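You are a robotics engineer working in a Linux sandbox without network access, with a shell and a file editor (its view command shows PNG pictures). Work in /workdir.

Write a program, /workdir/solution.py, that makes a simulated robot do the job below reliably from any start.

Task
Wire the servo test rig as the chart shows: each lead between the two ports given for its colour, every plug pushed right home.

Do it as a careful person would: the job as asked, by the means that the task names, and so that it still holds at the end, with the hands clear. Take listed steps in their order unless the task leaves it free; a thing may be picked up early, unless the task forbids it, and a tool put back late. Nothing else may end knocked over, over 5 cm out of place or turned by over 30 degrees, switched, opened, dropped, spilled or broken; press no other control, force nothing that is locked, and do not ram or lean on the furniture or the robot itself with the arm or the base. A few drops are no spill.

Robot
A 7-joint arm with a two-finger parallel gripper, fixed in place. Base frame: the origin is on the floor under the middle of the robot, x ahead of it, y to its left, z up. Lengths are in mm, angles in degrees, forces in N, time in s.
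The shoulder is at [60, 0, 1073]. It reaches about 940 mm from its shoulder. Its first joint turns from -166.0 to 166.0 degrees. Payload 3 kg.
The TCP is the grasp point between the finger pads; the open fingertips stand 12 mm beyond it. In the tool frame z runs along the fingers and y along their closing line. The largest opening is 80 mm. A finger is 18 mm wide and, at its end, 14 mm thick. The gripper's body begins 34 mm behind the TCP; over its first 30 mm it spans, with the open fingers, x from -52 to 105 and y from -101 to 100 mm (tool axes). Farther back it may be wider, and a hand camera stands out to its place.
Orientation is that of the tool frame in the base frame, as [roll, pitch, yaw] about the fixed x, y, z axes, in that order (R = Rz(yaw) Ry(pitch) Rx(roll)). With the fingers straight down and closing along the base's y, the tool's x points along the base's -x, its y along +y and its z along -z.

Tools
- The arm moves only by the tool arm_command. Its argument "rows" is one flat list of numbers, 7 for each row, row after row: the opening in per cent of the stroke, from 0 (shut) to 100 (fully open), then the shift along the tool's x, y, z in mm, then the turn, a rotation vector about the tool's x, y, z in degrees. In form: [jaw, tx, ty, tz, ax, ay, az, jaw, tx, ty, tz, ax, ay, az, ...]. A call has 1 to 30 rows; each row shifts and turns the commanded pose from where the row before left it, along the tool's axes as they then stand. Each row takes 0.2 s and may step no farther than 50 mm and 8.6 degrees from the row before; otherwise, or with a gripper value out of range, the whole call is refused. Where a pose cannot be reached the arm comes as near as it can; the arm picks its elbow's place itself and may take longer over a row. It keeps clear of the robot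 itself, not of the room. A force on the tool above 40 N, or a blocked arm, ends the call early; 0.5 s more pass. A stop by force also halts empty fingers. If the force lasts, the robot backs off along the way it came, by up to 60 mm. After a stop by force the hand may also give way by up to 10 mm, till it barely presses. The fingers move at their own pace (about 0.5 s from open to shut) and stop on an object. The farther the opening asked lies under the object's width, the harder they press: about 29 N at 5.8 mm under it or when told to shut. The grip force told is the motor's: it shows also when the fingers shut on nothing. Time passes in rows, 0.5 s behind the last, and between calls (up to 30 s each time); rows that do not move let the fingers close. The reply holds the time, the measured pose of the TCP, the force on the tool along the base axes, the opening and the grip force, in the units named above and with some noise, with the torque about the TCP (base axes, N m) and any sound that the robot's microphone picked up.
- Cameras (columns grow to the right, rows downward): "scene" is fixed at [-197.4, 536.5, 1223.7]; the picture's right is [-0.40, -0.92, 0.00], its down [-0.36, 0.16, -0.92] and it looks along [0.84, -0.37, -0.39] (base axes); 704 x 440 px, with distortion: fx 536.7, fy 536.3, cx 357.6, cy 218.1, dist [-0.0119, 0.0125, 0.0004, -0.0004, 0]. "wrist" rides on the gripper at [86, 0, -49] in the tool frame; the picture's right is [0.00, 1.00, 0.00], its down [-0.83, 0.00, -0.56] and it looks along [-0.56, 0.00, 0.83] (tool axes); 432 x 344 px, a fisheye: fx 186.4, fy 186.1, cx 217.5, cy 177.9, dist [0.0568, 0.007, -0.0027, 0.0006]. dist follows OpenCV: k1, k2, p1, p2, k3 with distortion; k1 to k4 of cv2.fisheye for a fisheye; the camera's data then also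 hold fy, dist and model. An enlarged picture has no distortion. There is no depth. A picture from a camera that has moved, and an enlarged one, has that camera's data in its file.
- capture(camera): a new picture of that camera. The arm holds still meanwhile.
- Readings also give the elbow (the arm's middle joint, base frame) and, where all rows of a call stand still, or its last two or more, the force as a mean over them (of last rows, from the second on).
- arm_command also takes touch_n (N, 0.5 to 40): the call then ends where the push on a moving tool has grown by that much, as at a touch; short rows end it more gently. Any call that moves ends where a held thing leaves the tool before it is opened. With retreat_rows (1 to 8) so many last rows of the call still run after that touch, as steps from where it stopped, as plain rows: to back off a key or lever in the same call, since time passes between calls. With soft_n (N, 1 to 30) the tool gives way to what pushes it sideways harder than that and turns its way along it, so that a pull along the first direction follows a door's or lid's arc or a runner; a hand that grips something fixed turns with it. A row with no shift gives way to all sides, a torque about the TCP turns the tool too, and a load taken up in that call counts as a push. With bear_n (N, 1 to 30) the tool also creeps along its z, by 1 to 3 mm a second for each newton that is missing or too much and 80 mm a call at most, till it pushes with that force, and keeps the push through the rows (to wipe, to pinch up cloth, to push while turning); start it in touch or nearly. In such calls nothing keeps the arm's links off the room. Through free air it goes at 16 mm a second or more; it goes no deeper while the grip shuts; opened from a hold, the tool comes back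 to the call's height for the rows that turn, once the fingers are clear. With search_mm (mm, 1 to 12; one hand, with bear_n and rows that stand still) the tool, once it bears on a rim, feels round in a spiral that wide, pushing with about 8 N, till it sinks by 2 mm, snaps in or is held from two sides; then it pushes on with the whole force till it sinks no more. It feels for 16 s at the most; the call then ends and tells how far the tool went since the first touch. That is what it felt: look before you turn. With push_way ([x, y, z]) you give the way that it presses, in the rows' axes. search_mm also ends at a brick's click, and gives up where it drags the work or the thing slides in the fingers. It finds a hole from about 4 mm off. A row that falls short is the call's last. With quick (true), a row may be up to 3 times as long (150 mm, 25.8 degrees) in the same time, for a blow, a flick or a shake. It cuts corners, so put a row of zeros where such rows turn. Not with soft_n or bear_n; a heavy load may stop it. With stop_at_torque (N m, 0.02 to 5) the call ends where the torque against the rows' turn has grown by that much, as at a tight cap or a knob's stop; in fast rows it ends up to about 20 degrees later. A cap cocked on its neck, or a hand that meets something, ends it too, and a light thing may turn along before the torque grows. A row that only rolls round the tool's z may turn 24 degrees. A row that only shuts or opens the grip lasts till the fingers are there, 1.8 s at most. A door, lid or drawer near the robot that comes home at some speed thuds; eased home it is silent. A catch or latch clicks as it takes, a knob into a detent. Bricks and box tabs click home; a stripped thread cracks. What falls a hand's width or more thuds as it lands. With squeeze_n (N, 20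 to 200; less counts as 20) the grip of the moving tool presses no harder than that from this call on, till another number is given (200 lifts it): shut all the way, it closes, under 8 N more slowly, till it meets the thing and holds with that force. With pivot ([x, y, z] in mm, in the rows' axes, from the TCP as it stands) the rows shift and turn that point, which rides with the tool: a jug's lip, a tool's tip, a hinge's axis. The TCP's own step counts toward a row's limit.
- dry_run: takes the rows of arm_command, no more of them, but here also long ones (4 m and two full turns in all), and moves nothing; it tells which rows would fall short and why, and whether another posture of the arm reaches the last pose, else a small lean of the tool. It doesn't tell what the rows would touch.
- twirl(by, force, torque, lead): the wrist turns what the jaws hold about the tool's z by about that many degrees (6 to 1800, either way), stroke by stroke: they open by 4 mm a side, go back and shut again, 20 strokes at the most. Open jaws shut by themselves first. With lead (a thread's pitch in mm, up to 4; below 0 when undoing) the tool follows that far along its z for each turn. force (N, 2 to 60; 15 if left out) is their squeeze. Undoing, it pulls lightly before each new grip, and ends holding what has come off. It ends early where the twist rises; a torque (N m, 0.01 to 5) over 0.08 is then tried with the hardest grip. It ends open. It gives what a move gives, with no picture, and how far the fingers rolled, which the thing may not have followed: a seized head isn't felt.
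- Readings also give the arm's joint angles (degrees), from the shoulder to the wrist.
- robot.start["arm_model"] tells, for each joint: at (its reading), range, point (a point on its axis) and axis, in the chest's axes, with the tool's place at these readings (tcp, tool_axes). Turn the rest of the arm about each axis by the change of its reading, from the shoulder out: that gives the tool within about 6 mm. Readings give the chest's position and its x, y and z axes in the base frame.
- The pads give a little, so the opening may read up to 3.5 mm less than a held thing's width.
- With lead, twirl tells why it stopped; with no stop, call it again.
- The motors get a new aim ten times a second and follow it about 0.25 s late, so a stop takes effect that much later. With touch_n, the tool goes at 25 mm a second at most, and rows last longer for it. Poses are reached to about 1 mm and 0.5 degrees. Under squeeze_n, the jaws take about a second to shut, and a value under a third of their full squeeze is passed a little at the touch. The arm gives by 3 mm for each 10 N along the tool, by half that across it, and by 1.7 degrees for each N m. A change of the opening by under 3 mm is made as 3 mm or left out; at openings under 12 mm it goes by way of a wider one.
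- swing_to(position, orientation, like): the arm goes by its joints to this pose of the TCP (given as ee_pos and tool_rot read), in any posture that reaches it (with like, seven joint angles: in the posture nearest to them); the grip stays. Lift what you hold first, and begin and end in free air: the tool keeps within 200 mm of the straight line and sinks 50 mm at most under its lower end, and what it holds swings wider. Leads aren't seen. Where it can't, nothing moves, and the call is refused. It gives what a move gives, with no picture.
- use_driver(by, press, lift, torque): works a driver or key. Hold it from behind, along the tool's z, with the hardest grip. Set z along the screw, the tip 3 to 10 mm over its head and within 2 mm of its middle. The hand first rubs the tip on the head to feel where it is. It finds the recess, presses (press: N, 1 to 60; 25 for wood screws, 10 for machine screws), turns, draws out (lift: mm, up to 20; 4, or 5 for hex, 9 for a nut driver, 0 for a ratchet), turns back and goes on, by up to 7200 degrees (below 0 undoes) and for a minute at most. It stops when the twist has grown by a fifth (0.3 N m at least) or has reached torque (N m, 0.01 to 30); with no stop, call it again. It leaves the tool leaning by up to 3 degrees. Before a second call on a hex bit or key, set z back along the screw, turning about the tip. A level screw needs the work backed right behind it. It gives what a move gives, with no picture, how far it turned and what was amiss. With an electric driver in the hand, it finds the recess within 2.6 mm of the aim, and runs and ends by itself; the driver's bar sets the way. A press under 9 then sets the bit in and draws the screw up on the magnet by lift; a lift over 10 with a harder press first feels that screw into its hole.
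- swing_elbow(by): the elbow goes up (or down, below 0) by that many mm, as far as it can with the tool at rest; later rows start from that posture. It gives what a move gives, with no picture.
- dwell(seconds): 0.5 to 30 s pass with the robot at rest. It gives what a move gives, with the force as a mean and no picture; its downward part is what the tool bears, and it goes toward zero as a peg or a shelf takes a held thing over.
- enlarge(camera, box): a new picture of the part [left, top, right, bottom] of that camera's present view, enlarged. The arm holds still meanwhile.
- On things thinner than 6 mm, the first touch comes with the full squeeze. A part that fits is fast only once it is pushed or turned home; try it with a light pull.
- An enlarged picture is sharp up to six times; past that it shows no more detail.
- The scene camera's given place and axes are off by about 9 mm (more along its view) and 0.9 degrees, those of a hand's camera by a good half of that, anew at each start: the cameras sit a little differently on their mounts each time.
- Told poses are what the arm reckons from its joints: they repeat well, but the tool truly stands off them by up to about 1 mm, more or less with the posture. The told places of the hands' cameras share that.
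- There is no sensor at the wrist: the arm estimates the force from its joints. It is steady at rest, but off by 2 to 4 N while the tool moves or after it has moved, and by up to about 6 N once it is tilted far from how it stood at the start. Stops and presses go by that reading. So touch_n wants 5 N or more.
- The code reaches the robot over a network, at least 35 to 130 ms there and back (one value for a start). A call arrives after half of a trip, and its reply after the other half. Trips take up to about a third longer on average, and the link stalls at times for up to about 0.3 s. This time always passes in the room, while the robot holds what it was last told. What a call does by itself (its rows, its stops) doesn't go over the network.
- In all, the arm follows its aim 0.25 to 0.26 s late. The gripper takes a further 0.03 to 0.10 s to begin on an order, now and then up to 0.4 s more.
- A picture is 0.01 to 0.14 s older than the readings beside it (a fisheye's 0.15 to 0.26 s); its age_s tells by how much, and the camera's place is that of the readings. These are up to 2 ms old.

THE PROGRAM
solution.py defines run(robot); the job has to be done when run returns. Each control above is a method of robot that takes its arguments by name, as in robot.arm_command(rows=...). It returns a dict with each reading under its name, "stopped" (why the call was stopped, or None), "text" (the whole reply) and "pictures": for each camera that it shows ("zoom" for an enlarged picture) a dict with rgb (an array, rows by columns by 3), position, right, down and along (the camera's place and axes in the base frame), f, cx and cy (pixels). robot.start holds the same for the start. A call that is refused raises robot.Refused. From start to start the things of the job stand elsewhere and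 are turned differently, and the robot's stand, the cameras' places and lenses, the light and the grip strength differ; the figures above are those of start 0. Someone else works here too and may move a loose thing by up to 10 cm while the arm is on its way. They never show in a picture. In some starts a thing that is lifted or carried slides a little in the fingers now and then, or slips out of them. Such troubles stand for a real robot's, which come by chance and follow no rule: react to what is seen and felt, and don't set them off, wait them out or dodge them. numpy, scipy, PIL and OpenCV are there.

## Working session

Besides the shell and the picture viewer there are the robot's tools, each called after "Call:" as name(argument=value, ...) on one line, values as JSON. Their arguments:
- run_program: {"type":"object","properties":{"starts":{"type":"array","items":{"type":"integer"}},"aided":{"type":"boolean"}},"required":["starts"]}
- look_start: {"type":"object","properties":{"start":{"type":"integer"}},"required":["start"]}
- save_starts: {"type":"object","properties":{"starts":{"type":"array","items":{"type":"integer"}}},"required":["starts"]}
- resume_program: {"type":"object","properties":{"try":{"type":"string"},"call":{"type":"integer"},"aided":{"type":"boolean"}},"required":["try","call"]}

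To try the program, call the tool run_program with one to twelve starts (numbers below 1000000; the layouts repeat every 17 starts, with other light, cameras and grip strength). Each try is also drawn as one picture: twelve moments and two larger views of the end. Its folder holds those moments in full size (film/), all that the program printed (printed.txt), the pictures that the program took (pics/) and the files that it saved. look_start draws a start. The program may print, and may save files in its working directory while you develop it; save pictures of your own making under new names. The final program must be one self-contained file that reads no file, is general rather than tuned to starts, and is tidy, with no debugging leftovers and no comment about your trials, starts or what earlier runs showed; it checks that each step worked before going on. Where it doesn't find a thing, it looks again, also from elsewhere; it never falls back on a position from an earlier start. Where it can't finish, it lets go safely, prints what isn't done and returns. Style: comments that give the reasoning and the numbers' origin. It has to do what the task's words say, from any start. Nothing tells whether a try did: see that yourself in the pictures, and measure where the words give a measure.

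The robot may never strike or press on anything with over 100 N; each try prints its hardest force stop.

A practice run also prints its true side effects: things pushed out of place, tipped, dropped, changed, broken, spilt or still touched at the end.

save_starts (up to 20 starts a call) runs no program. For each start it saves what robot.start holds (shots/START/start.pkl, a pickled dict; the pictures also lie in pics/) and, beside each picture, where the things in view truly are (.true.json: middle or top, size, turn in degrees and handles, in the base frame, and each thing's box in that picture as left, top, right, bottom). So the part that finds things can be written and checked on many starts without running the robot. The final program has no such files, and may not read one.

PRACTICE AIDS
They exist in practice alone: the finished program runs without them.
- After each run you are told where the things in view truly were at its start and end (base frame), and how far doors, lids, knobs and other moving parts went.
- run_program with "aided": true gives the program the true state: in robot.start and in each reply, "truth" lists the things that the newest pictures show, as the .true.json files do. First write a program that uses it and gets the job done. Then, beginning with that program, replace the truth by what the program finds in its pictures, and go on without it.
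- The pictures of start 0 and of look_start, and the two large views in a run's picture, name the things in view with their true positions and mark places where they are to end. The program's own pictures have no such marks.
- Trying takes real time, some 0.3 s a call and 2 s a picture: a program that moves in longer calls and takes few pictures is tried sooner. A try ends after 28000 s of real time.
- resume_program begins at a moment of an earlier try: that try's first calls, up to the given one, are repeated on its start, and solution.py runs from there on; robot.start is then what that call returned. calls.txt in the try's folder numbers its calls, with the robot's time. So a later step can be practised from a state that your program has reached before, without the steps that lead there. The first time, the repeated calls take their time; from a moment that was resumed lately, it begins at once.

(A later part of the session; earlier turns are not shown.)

View /workdir/v/wr.png

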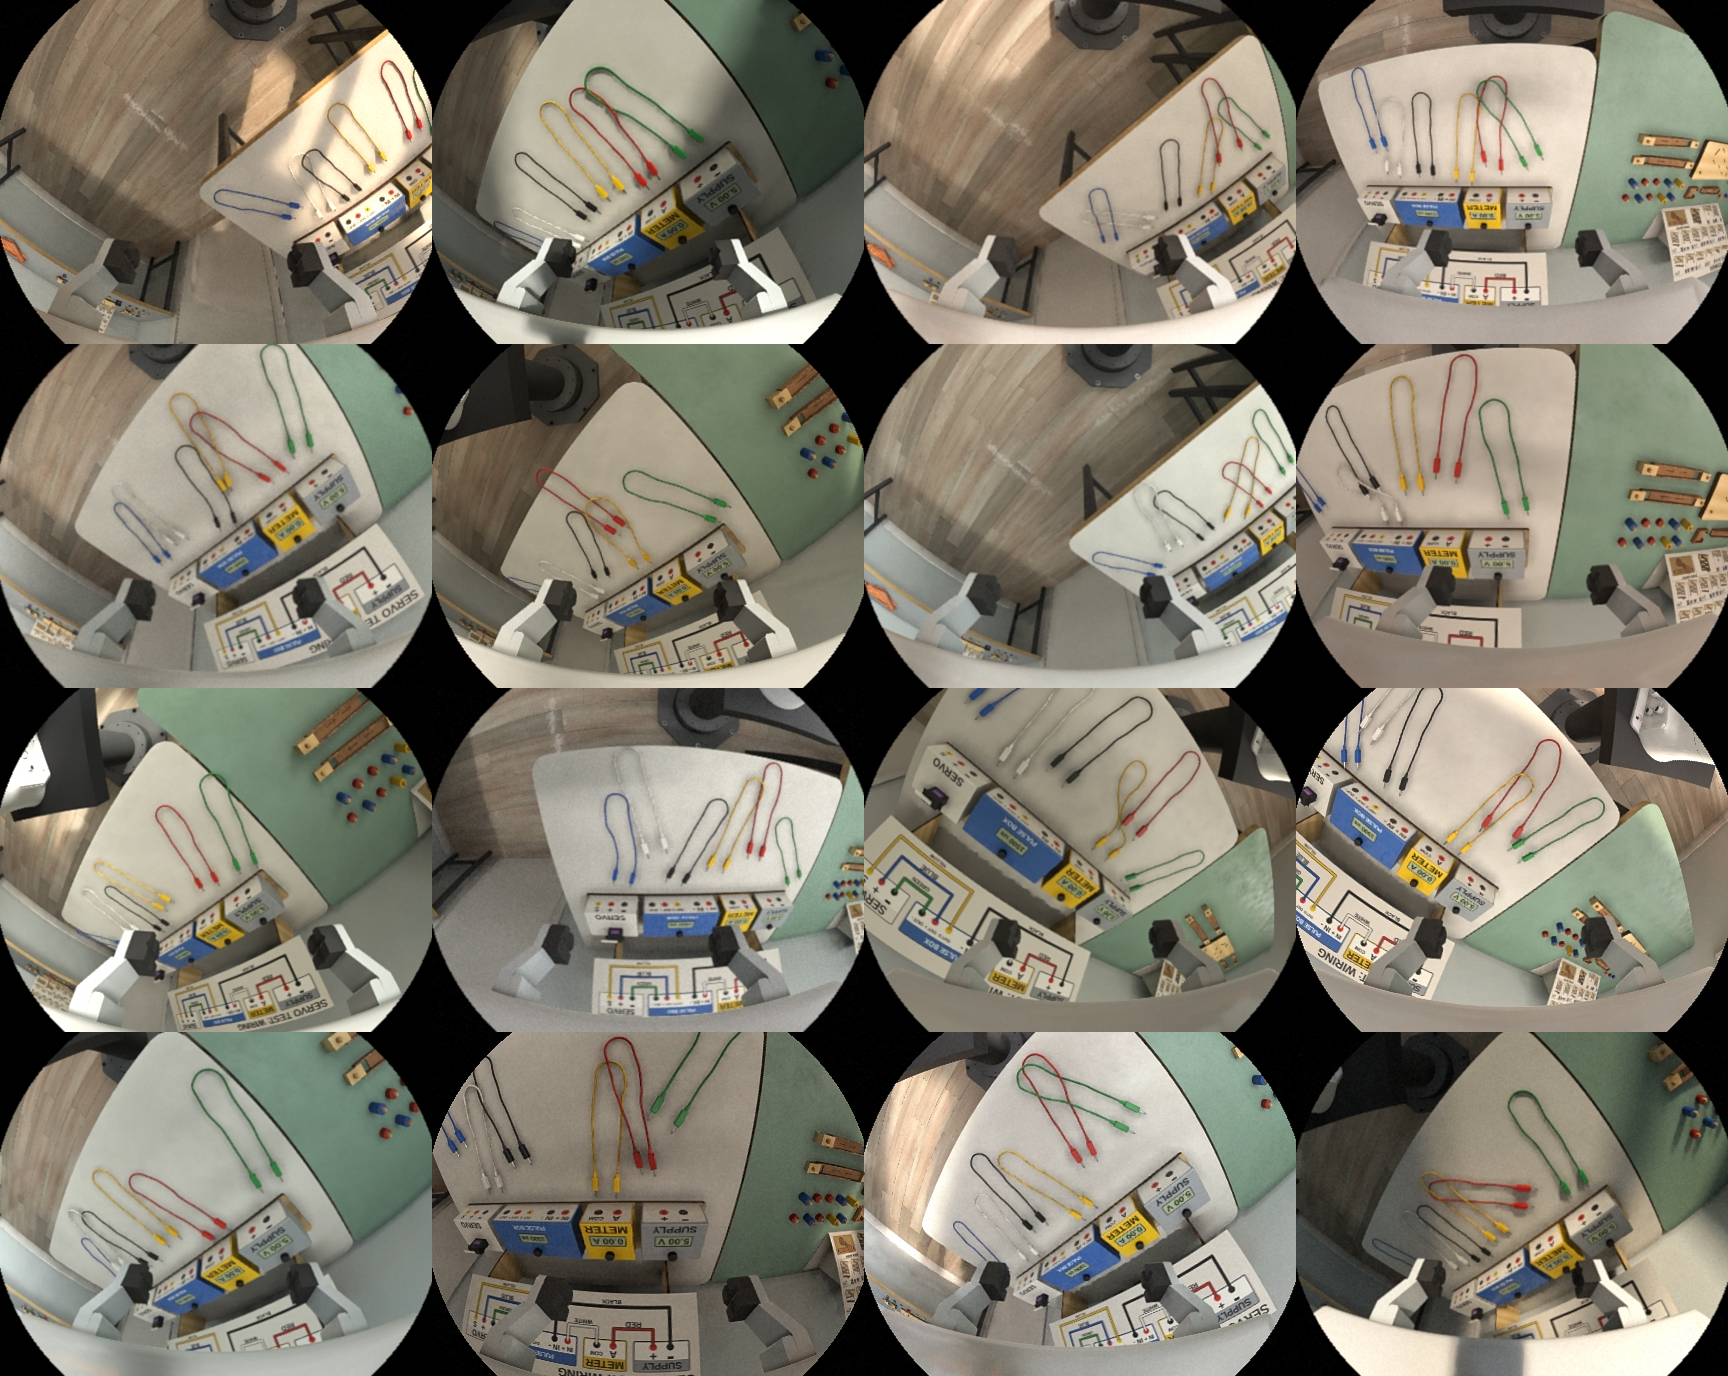

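```bash
cd /workdir; mkdir -p dev; cat > dev/base.py <<'EOF'
import numpy as np, cv2, pickle, json
from scipy.spatial.transform import Rotation as Rot

def unit(v):
    v=np.asarray(v,float); return v/np.linalg.norm(v,axis=-1,keepdims=True)
class Cam:
    def __init__(s,p):
        s.rgb=p.get('rgb'); s.p=np.array(p['position'],float)
        R=np.array([p['right'],p['down'],p['along']],float).T
        u,_,vt=np.linalg.svd(R); s.R=u@vt
        s.K=np.array([[p['f'],0,p['cx']],[0,p.get('fy',p['f']),p['cy']],[0,0,1.]])
        s.model=p.get('model'); s.dist=np.array(p.get('dist',[0,0,0,0,0]),float)
    def proj(s,P):
        P=np.asarray(P,float); sh=P.shape[:-1]; Q=((P.reshape(-1,3)-s.p)@s.R).reshape(-1,1,3)
        if s.model=='fisheye': uv=cv2.fisheye.projectPoints(Q,np.zeros(3),np.zeros(3),s.K,s.dist)[0]
        else: uv=cv2.projectPoints(Q,np.zeros(3),np.zeros(3),s.K,s.dist)[0]
        return uv.reshape(*sh,2)
    def ray(s,uv):
        uv=np.asarray(uv,float); sh=uv.shape[:-1]; q=uv.reshape(-1,1,2)
        n=(cv2.fisheye.undistortPoints if s.model=='fisheye' else cv2.undistortPoints)(q,s.K,s.dist).reshape(-1,2)
        return unit(np.c_[n,np.ones(len(n))]@s.R.T).reshape(*sh,3)
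    def onz(s,uv,z):
        d=s.ray(uv); return s.p+d*((z-s.p[2])/d[...,2:3])
class Arm:
    def __init__(s,robot):
        s.robot=robot; s.take(robot.start); s.jaw=100; s.cp=s.p.copy(); s.cR=s.R.copy(); s.log=[]
    def take(s,r):
        if 'ee_pos' in r:
            s.r=r; s.p=np.array(r['ee_pos'],float); s.R=Rot.from_euler('xyz',r['tool_rot'],degrees=True).as_matrix()
        return r
    def move(s,p,R=None,jaw=None,step=40,**kw):
        R=s.R if R is None else R; p=np.array(p,float)
        if jaw is not None: s.jaw=jaw
        rv=Rot.from_matrix(s.R.T@R).as_rotvec()
        n=int(max(1,np.ceil(np.linalg.norm(p-s.p)/step),np.ceil(np.degrees(np.linalg.norm(rv))/8)))
        rows=[];Rc=s.R.copy()
        for i in range(n):
            rows+=[s.jaw,*(Rc.T@(p-s.p)/n),*(np.degrees(rv)/n)]; Rc=Rc@Rot.from_rotvec(rv/n).as_matrix()
        return s.take(s.robot.arm_command(rows=[float(x) for x in rows],**kw))
def toolR(yaw,tilt=0):
    # yaw: heading of -x tool; tilt: fingers lean toward the heading
    return (Rot.from_euler('z',yaw,degrees=True)*Rot.from_euler('y',180-tilt,degrees=True)).as_matrix()
EOF
cat > dev/e1.py <<'EOF'
def run(robot):
    a=Arm(robot); out=[]
    def keep(r): out.append(r); print(r['text']); print({k:(v['rgb'].shape,v['f'],v['cx'],v['cy']) for k,v in r['pictures'].items()}); print([k for k in r])
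    keep(a.move([520,-130,980],toolR(0,0)))
    keep(robot.capture(camera='wrist'))
    keep(robot.enlarge(camera='wrist',box=[108,86,324,258]))
    keep(robot.enlarge(camera='wrist',box=[20,60,220,260]))
    keep(robot.enlarge(camera='wrist',box=[180,150,252,207]))
    keep(a.move([540,-130,850],toolR(0,20),jaw=15))
    keep(robot.enlarge(camera='wrist',box=[108,86,324,258]))
    keep(robot.enlarge(camera='scene',box=[200,230,400,355]))
    pickle.dump(out,open('out.pkl','wb'))
EOF
cat dev/base.py dev/e1.py > solution.py
python3 -c "
import sys; sys.path.insert(0,'dev')
from base import *
d=pickle.load(open('shots/3/start.pkl','rb')); c=Cam(d['pictures']['scene'])
print(c.onz([[172,384],[335,228]],740)); print(toolR(0,20))
"
```

```text
[[ 640.60691895  126.09370619  740.        ]
 [ 637.31766323 -462.71293033  740.        ]]
[[-0.93969262  0.          0.34202014]
 [ 0.          1.          0.        ]
 [-0.34202014  0.         -0.93969262]]
```

Call:
run_program(starts=[3], aided=true)

```text
start 3: the program ran to its end; ended at 4 s after 8 calls; force stops 0; side effects: none; picture: runs/002_start3/film.png
truly, at the start (base frame, mm): green test lead middle [409.0, 1.0, 745.0]; green test plug middle [506.0, 86.0, 746.0], turned -63.0 degrees; green test plug middle [539.0, 48.0, 746.0], turned -63.0 degrees; red test lead middle [410.0, -30.0, 744.0]; red test plug middle [550.0, -13.0, 746.0], turned -90.0 degrees; red test plug middle [525.0, -58.0, 746.0], turned -82.0 degrees; yellow test lead middle [452.0, -97.0, 742.0]; yellow test plug middle [585.0, -97.0, 746.0], turned -100.0 degrees; yellow test plug middle [577.0, -142.0, 746.0], turned -100.0 degrees; black test lead middle [435.0, -217.0, 742.0]; black test plug middle [566.0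, -213.0, 746.0], turned -99.0 degrees; black test plug middle [559.0, -258.0, 746.0], turned -99.0 degrees; white test lead middle [431.0, -315.0, 743.0]; white test plug middle [563.0, -326.0, 746.0], turned -108.0 degrees; white test plug middle [549.0, -370.0, 746.0], turned -108.0 degrees; blue test lead middle [341.0, -381.0, 742.0]
truly, at the end (base frame, mm): green test lead middle [409.0, 1.0, 745.0]; green test plug middle [506.0, 86.0, 746.0], turned -63.0 degrees; green test plug middle [539.0, 48.0, 746.0], turned -63.0 degrees; red test lead middle [410.0, -30.0, 744.0]; red test plug middle [550.0, -13.0, 746.0], turned -90.0 degrees; red test plug middle [525.0, -58.0, 746.0], turned -82.0 degrees; yellow test lead middle [452.0, -97.0, 742.0]; yellow test plug middle [585.0, -97.0, 746.0], turned -100.0 degrees; yellow test plug middle [577.0, -142.0, 746.0], turned -100.0 degrees; black test lead middle [435.0, -217.0, 742.0]; black test plug middle [566.0, -213.0, 746.0], turned -99.0 degrees; black test plug middle [559.0, -258.0, 746.0], turned -99.0 degrees; white test lead middle [431.0, -315.0, 743.0]; white test plug middle [563.0, -326.0, 746.0], turned -108.0 degrees; white test plug middle [549.0, -370.0, 746.0], turned -108.0 degrees; blue test lead middle [341.0, -381.0, 742.0]
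time_s: 2.0
ee_pos: [518.9, -130.5, 980.1]
tool_rot: [180.0, -0.2, 180.0]
force: [0.0, -0.5, 0.7]
torque: [0.1, 0.09, 0.07]
opening: 79.9
finger_force: 0.0
joint angles: [3.3, -5.0, -19.1, 138.7, -2.3, 46.2, -14.1]
elbow: [111.9, -24.0, 1394.9]
joints allow a turn about the tool's z of: [130.0, -190.0]
chest position: [0.0, -0.1, 1072.9]
chest axes: [[1.0, 0.0, 0.0], [0.0, 1.0, 0.0], [0.0, 0.0, 1.0]]
{}
['stopped', 'text', 'time_s', 'ee_pos', 'tool_rot', 'force', 'torque', 'opening', 'finger_force', 'joint angles', 'elbow', "joints allow a turn about the tool's z of", 'chest position', 'chest axes', 'truth', 'pictures']
taken
{'wrist': ((344, 432, 3), 186.4, 217.5, 177.9)}
['stopped', 'text', 'taken', 'truth', 'pictures']
1.68 times; it has an f, cx and cy of its own
{'zoom': ((432, 432, 3), 312.5, 219.5, 229.3)}
['stopped', 'text', '1.68 times; it has an f, cx and cy of its own', 'truth', 'pictures']
0.81 times; it has an f, cx and cy of its own
{'zoom': ((432, 432, 3), 151.7, 325.0, 325.0)}
['stopped', 'text', '0.81 times; it has an f, cx and cy of its own', 'truth', 'pictures']
5.90 times; it has an f, cx and cy of its own
{'zoom': ((432, 432, 3), 1099.4, 224.8, 212.2)}
['stopped', 'text', '5.90 times; it has an f, cx and cy of its own', 'truth', 'pictures']
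time_s: 3.8
ee_pos: [541.6, -129.9, 850.0]
tool_rot: [180.0, 20.1, 179.8]
force: [0.6, -0.7, 1.3]
torque: [0.14, 0.06, 0.14]
opening: 11.8
finger_force: 0.0
joint angles: [-14.0, 14.5, 5.8, 144.5, 52.3, 1.8, -60.4]
elbow: [215.8, -30.0, 1358.0]
joints allow a turn about the tool's z of: [190.0, -250.0]
chest position: [0.0, -0.2, 1072.9]
chest axes: [[1.0, 0.0, 0.0], [0.0, 1.0, 0.0001], [0.0, -0.0001, 1.0]]
{}
['stopped', 'text', 'time_s', 'ee_pos', 'tool_rot', 'force', 'torque', 'opening', 'finger_force', 'joint angles', 'elbow', "joints allow a turn about the tool's z of", 'chest position', 'chest axes', 'truth', 'pictures']
1.68 times; it has an f, cx and cy of its own
{'zoom': ((432, 432, 3), 312.5, 219.5, 229.3)}
['stopped', 'text', '1.68 times; it has an f, cx and cy of its own', 'truth', 'pictures']
3.52 times; it has an f, cx and cy of its own
{'zoom': ((442, 704, 3), 2001.5, 554.7, -41.5)}
['stopped', 'text', '3.52 times; it has an f, cx and cy of its own', 'truth', 'pictures']
```

```bash
cd /workdir; ls -R runs/002_start3; cat runs/002_start3/calls.txt; cat runs/002_start3/pics/*zoom.json; python3 -c "
import cv2,numpy as np,pickle
o=pickle.load(open('runs/002_start3/out.pkl','rb'))
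ims=[list(r['pictures'].values())[0]['rgb'][...,::-1] for r in o if r['pictures']]
M=np.zeros((884,1600,3),np.uint8)
for i,im in enumerate(ims):
    y=(i//3)*442;x=(i%3)*432; M[y:y+im.shape[0],x:x+im.shape[1]]=im
cv2.imwrite('v/a.png',M)
print(o[4]['truth'])
"
```

```text
runs/002_start3:
calls.txt
film
film.png
out.pkl
pics
printed.txt
solution.py

runs/002_start3/film:
00_0s.png
01_0s.png
02_0s.png
03_0s.png
04_0s.png
05_0s.png
06_4s.png
07_4s.png
08_4s.png
09_4s.png
10_4s.png
11_4s.png

runs/002_start3/pics:
000_scene.json
000_scene.png
000_wrist.json
000_wrist.png
002_wrist.json
002_wrist.png
003_zoom.json
003_zoom.png
004_zoom.json
004_zoom.png
005_zoom.json
005_zoom.png
007_zoom.json
007_zoom.png
008_zoom.json
008_zoom.png
1 2.0 s arm_command
2 2.1 s capture
3 2.1 s enlarge
4 2.2 s enlarge
5 2.3 s enlarge
6 3.8 s arm_command
7 3.9 s enlarge
8 4.0 s enlarge
{"position": [432.0, -129.6, 1029.3], "right": [0.0002, 1.0, -0.0014], "down": [0.8282, 0.0007, 0.5606], "along": [0.5606, -0.0014, -0.8282], "f": 312.5, "cx": 219.5, "cy": 229.3, "age_s": 0.249}{"position": [432.0, -129.6, 1029.3], "right": [0.0001, 1.0, -0.0017], "down": [0.8279, 0.0009, 0.5609], "along": [0.5609, -0.0015, -0.8279], "f": 151.7, "cx": 325.0, "cy": 325.0, "age_s": 0.239}{"position": [432.6, -129.5, 1029.4], "right": [0.0003, 1.0, -0.0019], "down": [0.8276, 0.0009, 0.5614], "along": [0.5614, -0.0018, -0.8276], "f": 1099.4, "cx": 224.8, "cy": 212.2, "age_s": 0.229}{"position": [442.8, -129.2, 866.6], "right": [0.0023, 1.0, 0.0006], "down": [0.5842, -0.0019, 0.8116], "along": [0.8116, -0.0015, -0.5842], "f": 312.5, "cx": 219.5, "cy": 229.3, "age_s": 0.233}{"position": [217.6, 633.5, 1195.8], "right": [-0.9483, -0.3175, 0.0], "down": [-0.1098, 0.3281, -0.9383], "along": [0.2979, -0.8897, -0.346], "f":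 2001.5, "cx": 554.7, "cy": -41.5, "age_s": 0.033}[{'name': 'green test lead', 'centre': [409.0, 1.0, 745.0], 'corners': [[328.0, -29.0, 750.0], [353.0, -61.0, 751.0], [515.0, 36.0, 746.0], [482.0, 74.0, 746.0]], 'top_z': 751.0}, {'name': 'green test plug', 'centre': [506.0, 86.0, 746.0], 'size': [12.0, 12.0, 57.0], 'yaw': -63.0, 'tilt': 90, 'foot_top_z': [740.0, 752.0]}, {'name': 'green test plug', 'centre': [539.0, 48.0, 746.0], 'size': [12.0, 12.0, 57.0], 'yaw': -63.0, 'tilt': 90, 'foot_top_z': [740.0, 752.0]}, {'name': 'red test lead', 'centre': [410.0, -30.0, 744.0], 'corners': [[325.0, -36.0, 743.0], [498.0, -61.0, 746.0], [523.0, -13.0, 746.0], [326.0, -2.0, 742.0]], 'top_z': 746.0}, {'name': 'red test plug', 'centre': [550.0, -13.0, 746.0], 'size': [12.0, 12.0, 57.0], 'yaw': -90.0, 'tilt': 90, 'foot_top_z': [740.0, 752.0]}, {'name': 'red test plug', 'centre': [525.0, -58.0, 746.0], 'size': [12.0, 12.0, 57.0], 'yaw': -82.0, 'tilt': 90, 'foot_top_z': [740.0, 752.0]}, {'name': 'yellow test lead', 'centre': [452.0, -97.0, 742.0], 'corners': [[361.0, -98.0, 742.0], [551.0, -138.0, 746.0], [559.0, -92.0, 746.0], [370.0, -63.0, 742.0]], 'top_z': 746.0}, {'name': 'yellow test plug', 'centre': [585.0, -97.0, 746.0], 'size': [12.0, 12.0, 57.0], 'yaw': -100.0, 'tilt': 90, 'foot_top_z': [740.0, 752.0]}, {'name': 'yellow test plug', 'centre': [577.0, -142.0, 746.0], 'size': [12.0, 12.0, 57.0], 'yaw': -100.0, 'tilt': 90, 'foot_top_z': [740.0, 752.0]}, {'name': 'black test lead', 'centre': [435.0, -217.0, 742.0], 'corners': [[349.0, -222.0, 742.0], [533.0, -254.0, 746.0], [540.0, -209.0, 746.0], [354.0, -186.0, 742.0]], 'top_z': 746.0}, {'name': 'black test plug', 'centre': [566.0, -213.0, 746.0], 'size': [12.0, 12.0, 57.0], 'yaw': -99.0, 'tilt': 90, 'foot_top_z': [740.0, 752.0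]}, {'name': 'black test plug', 'centre': [559.0, -258.0, 746.0], 'size': [12.0, 12.0, 57.0], 'yaw': -99.0, 'tilt': 90, 'foot_top_z': [740.0, 752.0]}, {'name': 'white test lead', 'centre': [431.0, -315.0, 743.0], 'corners': [[351.0, -324.0, 742.0], [524.0, -362.0, 746.0], [538.0, -318.0, 746.0], [365.0, -270.0, 742.0]], 'top_z': 746.0}, {'name': 'white test plug', 'centre': [563.0, -326.0, 746.0], 'size': [12.0, 12.0, 57.0], 'yaw': -108.0, 'tilt': 90, 'foot_top_z': [740.0, 752.0]}, {'name': 'white test plug', 'centre': [549.0, -370.0, 746.0], 'size': [12.0, 12.0, 57.0], 'yaw': -108.0, 'tilt': 90, 'foot_top_z': [740.0, 752.0]}, {'name': 'blue test lead', 'centre': [341.0, -381.0, 742.0], 'corners': [[254.0, -369.0, 742.0], [258.0, -405.0, 742.0], [444.0, -396.0, 746.0], [440.0, -350.0, 746.0]], 'top_z': 746.0}]
```

View /workdir/v/a.png

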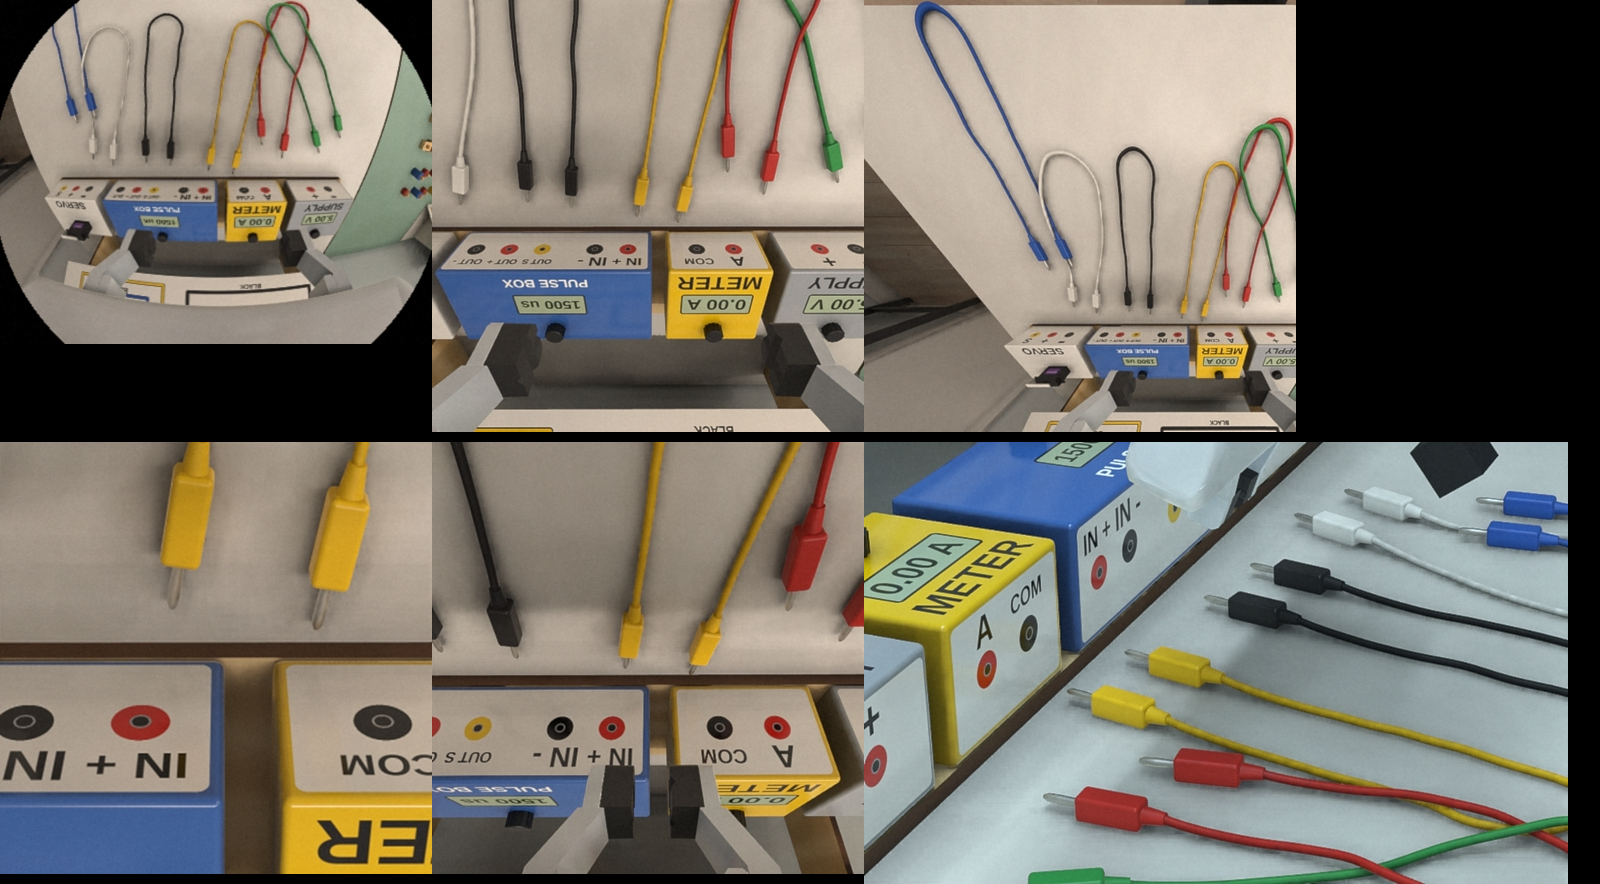

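View /workdir/runs/002_start3/film.png

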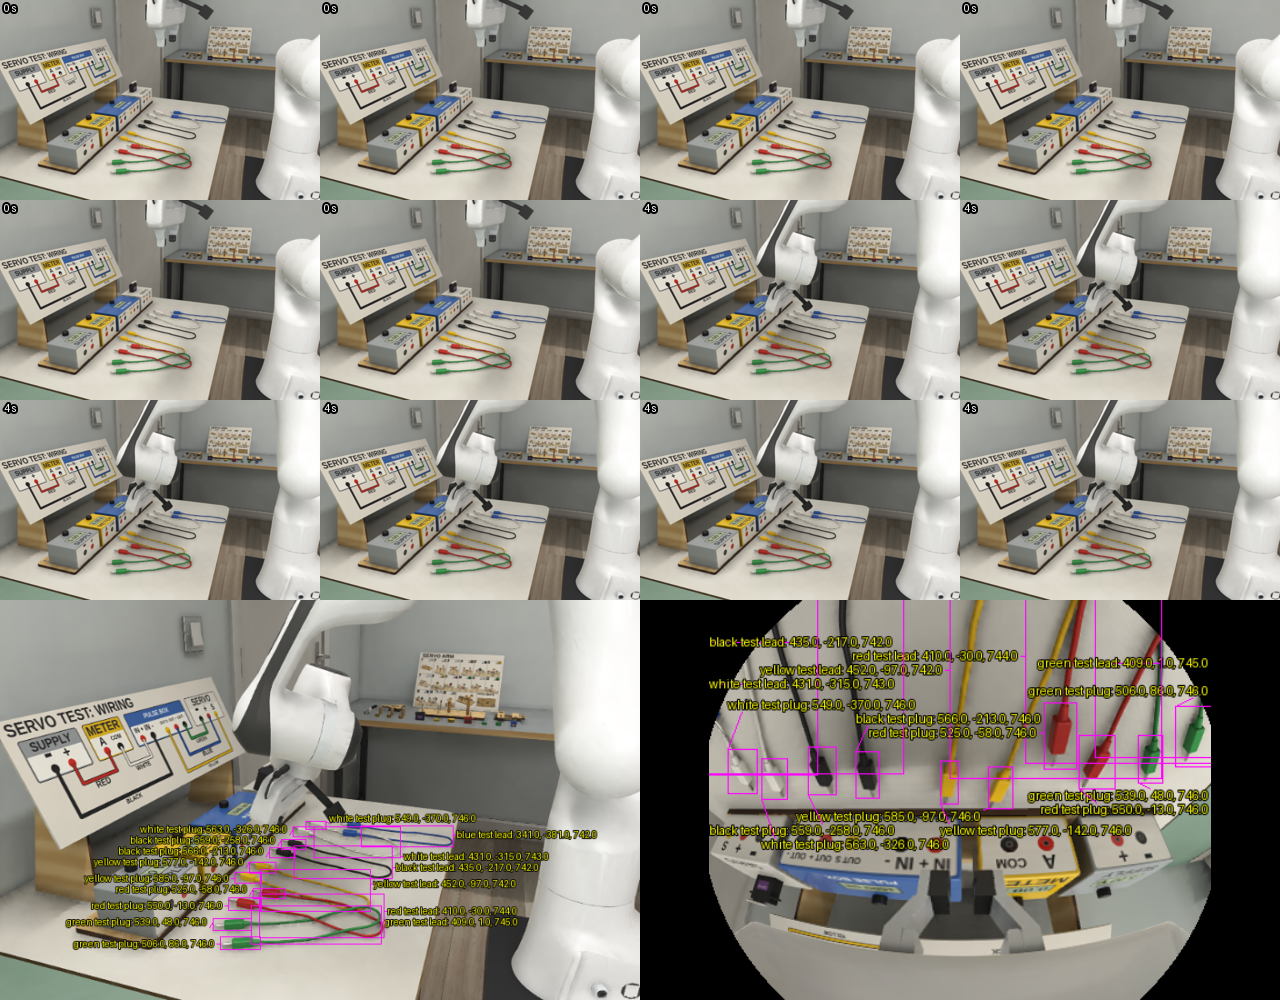

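```bash
cd /workdir; cat > dev/e1.py <<'EOF'
def run(robot):
    a=Arm(robot); out=[]
    def pose(t): print(t,a.r['time_s'],a.r['ee_pos'],a.r['tool_rot'],a.r['force'],a.r['opening'],a.r['joint angles'])
    views=[([540,20,880],0,15),([540,-130,880],0,15),([540,-250,880],0,15),([540,-380,880],0,15),
           ([560,-330,860],35,0),([560,-160,860],35,0),([560,-150,860],-35,0),([560,30,860],-35,0),
           ([570,-170,1000],0,35),]
    for i,(p,y,t) in enumerate(views):
        a.move(p,toolR(y,t),jaw=[100,100,100,100,60,30,15,0,100][i]); pose(p)
        a.take(robot.dwell(seconds=0.5)); pose('d')
        a.take(robot.dwell(seconds=0.5)); pose('d')
        r=robot.enlarge(camera='wrist',box=[116,80,316,280]); out.append((a.r,r))
    r=robot.capture(camera='wrist'); out.append((a.r,r))
    for k in range(3):
        a.take(robot.arm_command(rows=[100,0,0,0,0,0,0])); pose('zero')
    for k in range(5):
        a.take(robot.arm_command(rows=[100,0,0.3,0,0,0,0])); pose('y.3')
    for k in range(5):
        a.take(robot.arm_command(rows=[100,0,-0.3,0,0,0,0])); pose('y-.3')
    print(robot.dry_run(rows=[100,0,0,100,0,0,0]))
    print(robot.dry_run(rows=[100,0,0,700,0,0,0]))
    pickle.dump(out,open('out.pkl','wb'))
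EOF
cat dev/base.py dev/e1.py > solution.py
```

```text
(no output)
```

Call:
run_program(starts=[3])

```text
start 3: the program ran to its end; ended at 49 s after 52 calls; force stops 0; side effects: none; picture: runs/003_start3/film.png
truly, at the start (base frame, mm): green test lead middle [409.0, 1.0, 745.0]; green test plug middle [506.0, 86.0, 746.0], turned -63.0 degrees; green test plug middle [539.0, 48.0, 746.0], turned -63.0 degrees; red test lead middle [410.0, -30.0, 744.0]; red test plug middle [550.0, -13.0, 746.0], turned -90.0 degrees; red test plug middle [525.0, -58.0, 746.0], turned -82.0 degrees; yellow test lead middle [452.0, -97.0, 742.0]; yellow test plug middle [585.0, -97.0, 746.0], turned -100.0 degrees; yellow test plug middle [577.0, -142.0, 746.0], turned -100.0 degrees; black test lead middle [435.0, -217.0, 742.0]; black test plug middle [566.0, -213.0, 746.0], turned -99.0 degrees; black test plug middle [559.0, -258.0, 746.0], turned -99.0 degrees; white test lead middle [431.0, -315.0, 743.0]; white test plug middle [563.0, -326.0, 746.0], turned -108.0 degrees; white test plug middle [549.0, -370.0, 746.0], turned -108.0 degrees; blue test lead middle [341.0, -381.0, 742.0]
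truly, at the end (base frame, mm): green test lead middle [409.0, 1.0, 745.0]; green test plug middle [506.0, 86.0, 746.0], turned -63.0 degrees; green test plug middle [539.0, 48.0, 746.0], turned -63.0 degrees; red test lead middle [410.0, -30.0, 744.0]; red test plug middle [550.0, -13.0, 746.0], turned -90.0 degrees; red test plug middle [525.0, -58.0, 746.0], turned -82.0 degrees; yellow test lead middle [452.0, -97.0, 742.0]; yellow test plug middle [585.0, -97.0, 746.0], turned -100.0 degrees; yellow test plug middle [577.0, -142.0, 746.0], turned -100.0 degrees; black test lead middle [435.0, -217.0, 742.0]; black test plug middle [566.0, -213.0, 746.0], turned -99.0 degrees; black test plug middle [559.0, -258.0, 746.0], turned -99.0 degrees; white test lead middle [431.0, -315.0, 743.0]; white test plug middle [563.0, -326.0, 746.0], turned -108.0 degrees; white test plug middle [549.0, -370.0, 746.0], turned -108.0 degrees; blue test lead middle [341.0, -381.0, 742.0]
0, -0.1, 145.0] [-0.1, 1.2, 0.1] 0.0 [11.5, 13.3, -7.7, 137.3, 3.6, 29.6, 35.9]
[570, -170, 1000] 35.5 [570.4, -170.4, 999.9] [-179.8, 35.1, -179.9] [1.7, -0.3, 0.4] 79.5 [5.2, -3.2, -19.0, 143.7, 54.1, 8.5, -65.8]
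d 36.6 [570.5, -169.9, 999.4] [-179.8, 35.0, -180.0] [1.4, -0.2, 0.5] 79.5 [5.2, -3.2, -18.9, 143.8, 53.6, 8.4, -65.1]
d 37.7 [570.5, -169.9, 999.5] [-179.8, 35.0, -180.0] [1.4, -0.3, 0.5] 79.5 [5.2, -3.2, -18.9, 143.8, 53.6, 8.4, -65.1]
zero 38.7 [570.5, -169.9, 999.5] [-179.8, 35.0, -180.0] [1.5, -0.3, 0.6] 79.5 [5.2, -3.2, -18.9, 143.8, 53.6, 8.4, -65.1]
zero 39.5 [570.5, -169.9, 999.5] [-179.8, 35.0, -180.0] [1.5, -0.2, 0.5] 79.5 [5.2, -3.2, -18.9, 143.8, 53.6, 8.4, -65.1]
zero 40.3 [570.5, -169.9, 999.5] [-179.8, 35.0, -180.0] [1.5, -0.2, 0.5] 79.5 [5.2, -3.2, -18.9, 143.8, 53.6, 8.4, -65.1]
y.3 41.1 [570.5, -169.9, 999.5] [-179.8, 35.0, -180.0] [1.5, -0.3, 0.5] 79.5 [5.2, -3.2, -18.9, 143.8, 53.6, 8.4, -65.1]
y.3 41.9 [570.5, -169.9, 999.5] [-179.8, 35.0, -180.0] [1.5, -0.3, 0.5] 79.5 [5.2, -3.2, -18.9, 143.8, 53.6, 8.4, -65.1]
y.3 42.7 [570.5, -169.9, 999.5] [-179.8, 35.0, -180.0] [1.5, -0.2, 0.5] 79.5 [5.2, -3.2, -18.9, 143.8, 53.6, 8.4, -65.1]
y.3 43.5 [570.3, -168.6, 999.4] [-179.8, 35.0, -180.0] [0.7, -0.2, 0.6] 79.5 [5.2, -3.3, -18.8, 143.9, 53.5, 8.3, -64.9]
y.3 44.3 [570.3, -168.8, 999.4] [-179.8, 35.0, -180.0] [0.7, -0.3, 0.6] 79.5 [5.2, -3.3, -18.8, 143.9, 53.5, 8.3, -65.0]
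y-.3 45.1 [570.3, -168.8, 999.4] [-179.8, 35.0, -180.0] [0.7, -0.2, 0.5] 79.5 [5.2, -3.3, -18.8, 143.9, 53.5, 8.3, -65.0]
y-.3 45.9 [570.3, -168.7, 999.4] [-179.8, 35.0, -180.0] [0.7, -0.3, 0.5] 79.5 [5.2, -3.3, -18.8, 143.9, 53.5, 8.3, -65.0]
y-.3 46.7 [570.7, -169.9, 999.3] [-179.8, 35.0, -180.0] [0.7, -0.1, 0.1] 79.5 [5.2, -3.2, -18.9, 143.8, 53.6, 8.4, -65.1]
y-.3 47.5 [570.8, -169.8, 999.3] [-179.8, 35.0, -180.0] [0.8, -0.2, 0.2] 79.5 [5.2, -3.2, -18.9, 143.8, 53.6, 8.4, -65.1]
y-.3 48.3 [570.8, -169.8, 999.3] [-179.8, 35.0, -180.0] [0.7, -0.1, 0.1] 79.5 [5.2, -3.2, -18.9, 143.8, 53.6, 8.4, -65.1]
{'stopped': None, 'text': 'every row is in reach', 'every row is in reach': '', 'pictures': {}}
{'stopped': None, 'text': 'would fall short: row 1 (row 1: joint 2 at its end (1 is at the shoulder); short by 209.0 mm and 0.0 degrees; no clear posture reaches the last pose from here)', 'would fall short': 'row 1 (row 1: joint 2 at its end (1 is at the shoulder); short by 209.0 mm and 0.0 degrees; no clear posture reaches the last pose from here)', 'pictures': {}}
```

```bash
cd /workdir; head -26 runs/003_start3/printed.txt; cat > dev/mont.py <<'EOF'
import cv2,numpy as np,sys,glob
def mont(ims,path,cols=4,labels=None):
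    h=max(i.shape[0] for i in ims);w=max(i.shape[1] for i in ims)
    rows=(len(ims)+cols-1)//cols
    M=np.zeros((rows*h,min(cols,len(ims))*w,3),np.uint8)
    for i,im in enumerate(ims):
        if im.ndim==2: im=np.dstack([im]*3)
        y=(i//cols)*h;x=(i%cols)*w; M[y:y+im.shape[0],x:x+im.shape[1]]=im
        if labels: cv2.putText(M,str(labels[i]),(x+3,y+14),0,0.5,(255,0,255),1)
    cv2.imwrite(path,M)
if __name__=='__main__':
    fs=sys.argv[2:]; mont([cv2.imread(f) for f in fs],'/workdir/v/a.png',int(sys.argv[1]),[f.split('/')[-1][:-4] for f in fs])
EOF
python3 dev/mont.py 4 runs/003_start3/pics/*zoom.png runs/003_start3/pics/037_wrist.png
```

```text
[540, 20, 880] 2.2 [539.8, 19.7, 879.8] [-179.9, 14.8, 180.0] [-0.9, 1.3, 0.6] 79.9 [8.0, 6.1, -5.6, 150.8, -1.2, 8.3, 3.7]
d 3.3 [539.4, 19.7, 879.4] [-179.8, 14.9, 180.0] [-1.2, 1.5, 0.8] 79.9 [8.0, 6.2, -5.6, 150.9, -1.3, 8.1, 3.8]
d 4.3 [539.5, 19.7, 879.4] [-179.9, 14.9, 180.0] [-1.2, 1.5, 0.9] 79.9 [8.0, 6.2, -5.6, 150.9, -1.3, 8.1, 3.8]
[540, -130, 880] 5.9 [540.7, -129.8, 880.2] [180.0, 14.9, -179.9] [1.7, 0.8, 0.6] 79.9 [-11.7, 8.3, -1.6, 146.6, 19.2, 11.2, -31.7]
d 7.0 [540.2, -129.6, 880.4] [-179.8, 14.9, 180.0] [1.4, 0.4, 0.3] 79.9 [-11.5, 8.2, -1.8, 146.8, 18.6, 11.0, -31.1]
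d 8.0 [540.2, -129.6, 880.5] [-179.8, 14.9, 180.0] [1.4, 0.4, 0.3] 79.9 [-11.5, 8.2, -1.8, 146.8, 18.6, 11.0, -31.1]
[540, -250, 880] 9.5 [540.2, -250.0, 878.9] [179.7, 15.3, -179.8] [0.1, 2.5, 1.3] 79.9 [-24.4, 13.9, -1.9, 137.0, 26.2, 17.1, -50.7]
d 10.6 [540.0, -249.9, 879.0] [179.9, 15.3, -179.9] [-0.3, 2.3, 1.5] 79.9 [-24.2, 13.9, -2.0, 137.2, 26.0, 16.9, -50.4]
d 11.7 [540.0, -249.9, 879.0] [179.8, 15.3, -179.9] [-0.3, 2.3, 1.4] 79.9 [-24.2, 13.9, -2.0, 137.2, 26.0, 16.9, -50.4]
[540, -380, 880] 14.0 [540.5, -378.6, 880.0] [179.9, 14.7, 179.7] [-1.6, 1.9, 1.6] 79.9 [-33.5, 22.9, -5.0, 121.4, 25.3, 26.3, -59.5]
d 15.1 [540.6, -378.7, 880.2] [180.0, 14.7, 179.7] [-1.7, 1.7, 1.6] 79.9 [-33.5, 22.9, -5.0, 121.4, 25.3, 26.2, -59.6]
d 16.2 [540.6, -378.7, 880.2] [180.0, 14.7, 179.7] [-1.8, 1.6, 1.6] 79.9 [-33.5, 22.9, -5.0, 121.4, 25.3, 26.2, -59.6]
[560, -330, 860] 17.9 [559.6, -331.0, 860.1] [-179.9, 0.0, -144.7] [0.1, -0.3, 2.3] 48.1 [-27.4, 25.9, -6.2, 116.8, 4.5, 37.4, -71.8]
d 19.0 [559.6, -330.5, 860.2] [-179.9, 0.1, -144.9] [0.1, 0.1, 1.9] 48.1 [-27.4, 25.9, -6.2, 116.8, 4.6, 37.3, -71.7]
d 20.1 [559.6, -330.4, 860.3] [-179.9, 0.1, -144.9] [0.1, 0.2, 2.0] 48.1 [-27.4, 25.9, -6.2, 116.8, 4.6, 37.3, -71.7]
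[560, -160, 860] 22.5 [559.6, -161.3, 859.2] [-179.9, 0.1, -144.9] [-0.5, 0.9, 2.0] 24.1 [-14.8, 16.4, -2.9, 132.7, 1.7, 30.8, -54.2]
d 23.6 [559.7, -161.3, 859.3] [-179.9, 0.1, -144.9] [-0.4, 0.9, 2.0] 24.1 [-14.8, 16.4, -2.9, 132.7, 1.7, 30.8, -54.2]
d 24.7 [559.7, -161.3, 859.3] [-179.9, 0.1, -144.9] [-0.4, 0.9, 2.0] 24.1 [-14.8, 16.4, -2.9, 132.7, 1.7, 30.8, -54.2]
[560, -150, 860] 27.3 [559.9, -149.7, 860.3] [-180.0, -0.1, 145.0] [0.4, 0.6, -0.2] 11.8 [-3.0, 16.4, -13.2, 133.0, 7.1, 31.3, 13.3]
d 28.4 [559.9, -149.7, 860.3] [-180.0, -0.1, 145.0] [0.2, 0.9, -0.4] 11.8 [-2.9, 16.4, -13.2, 133.0, 7.1, 31.3, 13.3]
d 29.5 [559.9, -149.7, 860.3] [-180.0, -0.1, 145.0] [0.2, 0.8, -0.4] 11.8 [-2.9, 16.4, -13.2, 133.0, 7.1, 31.3, 13.3]
[560, 30, 860] 31.2 [559.8, 30.3, 860.8] [-179.8, 0.0, 144.9] [-0.4, 0.9, 0.3] 0.0 [11.6, 13.3, -7.8, 137.3, 3.4, 29.6, 36.2]
d 32.3 [559.8, 30.6, 860.8] [-180.0, -0.1, 145.0] [-0.2, 1.2, 0.1] 0.0 [11.5, 13.3, -7.7, 137.3, 3.6, 29.6, 35.9]
d 33.4 [559.8, 30.6, 860.8] [-180.0, -0.1, 145.0] [-0.1, 1.2, 0.1] 0.0 [11.5, 13.3, -7.7, 137.3, 3.6, 29.6, 35.9]
[570, -170, 1000] 35.5 [570.4, -170.4, 999.9] [-179.8, 35.1, -179.9] [1.7, -0.3, 0.4] 79.5 [5.2, -3.2, -19.0, 143.7, 54.1, 8.5, -65.8]
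d 36.6 [570.5, -169.9, 999.4] [-179.8, 35.0, -180.0] [1.4, -0.2, 0.5] 79.5 [5.2, -3.2, -18.9, 143.8, 53.6, 8.4, -65.1][ WARN:0@0.055] global loadsave.cpp:275 findDecoder imread_('runs/003_start3/pics/037_wrist.png'): can't open/read file: check file path/integrity
Traceback (most recent call last):
  File "/workdir/dev/mont.py", line 12, in <module>
    fs=sys.argv[2:]; mont([cv2.imread(f) for f in fs],'/workdir/v/a.png',int(sys.argv[1]),[f.split('/')[-1][:-4] for f in fs])
                     ~~~~^^^^^^^^^^^^^^^^^^^^^^^^^^^^^^^^^^^^^^^^^^^^^^^^^^^^^^^^^^^^^^^^^^^^^^^^^^^^^^^^^^^^^^^^^^^^^^^^^^^^^
  File "/workdir/dev/mont.py", line 3, in mont
    h=max(i.shape[0] for i in ims);w=max(i.shape[1] for i in ims)
  File "/workdir/dev/mont.py", line 3, in <genexpr>
    h=max(i.shape[0] for i in ims);w=max(i.shape[1] for i in ims)
          ^^^^^^^
AttributeError: 'NoneType' object has no attribute 'shape'
```

View /workdir/v/a.png

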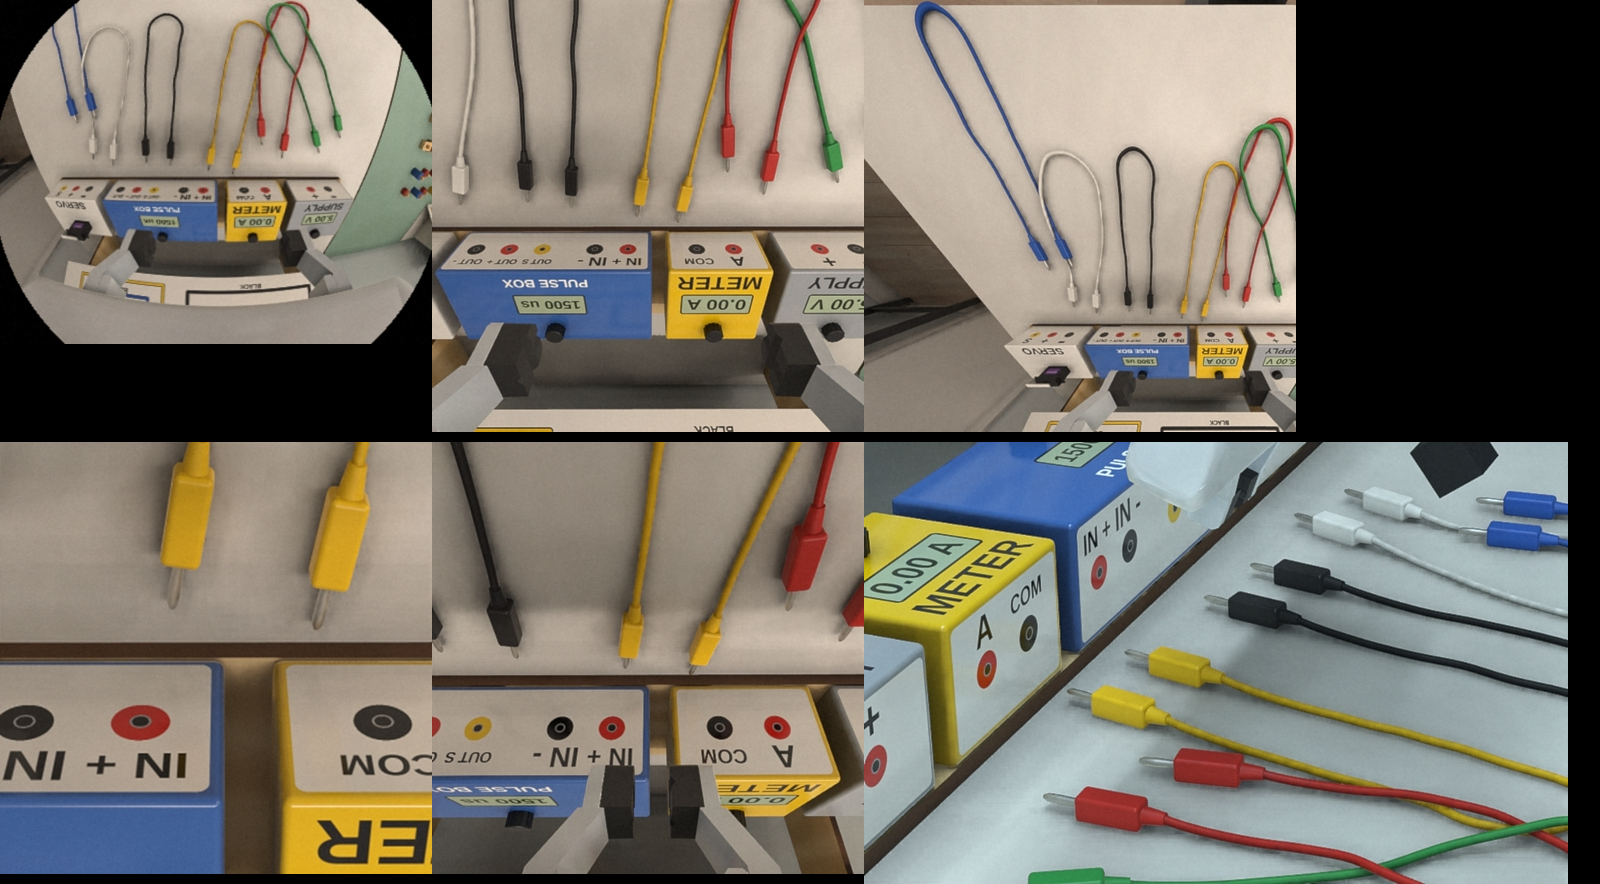

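```bash
cd /workdir; ls runs/003_start3/pics/*.png; python3 dev/mont.py 4 runs/003_start3/pics/*zoom.png $(ls runs/003_start3/pics/*wrist.png | tail -1)
```

```text
runs/003_start3/pics/000_scene.png
runs/003_start3/pics/000_wrist.png
runs/003_start3/pics/004_zoom.png
runs/003_start3/pics/009_zoom.png
runs/003_start3/pics/014_zoom.png
runs/003_start3/pics/018_zoom.png
runs/003_start3/pics/023_zoom.png
runs/003_start3/pics/028_zoom.png
runs/003_start3/pics/033_zoom.png
runs/003_start3/pics/037_zoom.png
runs/003_start3/pics/042_zoom.png
runs/003_start3/pics/043_wrist.png
```

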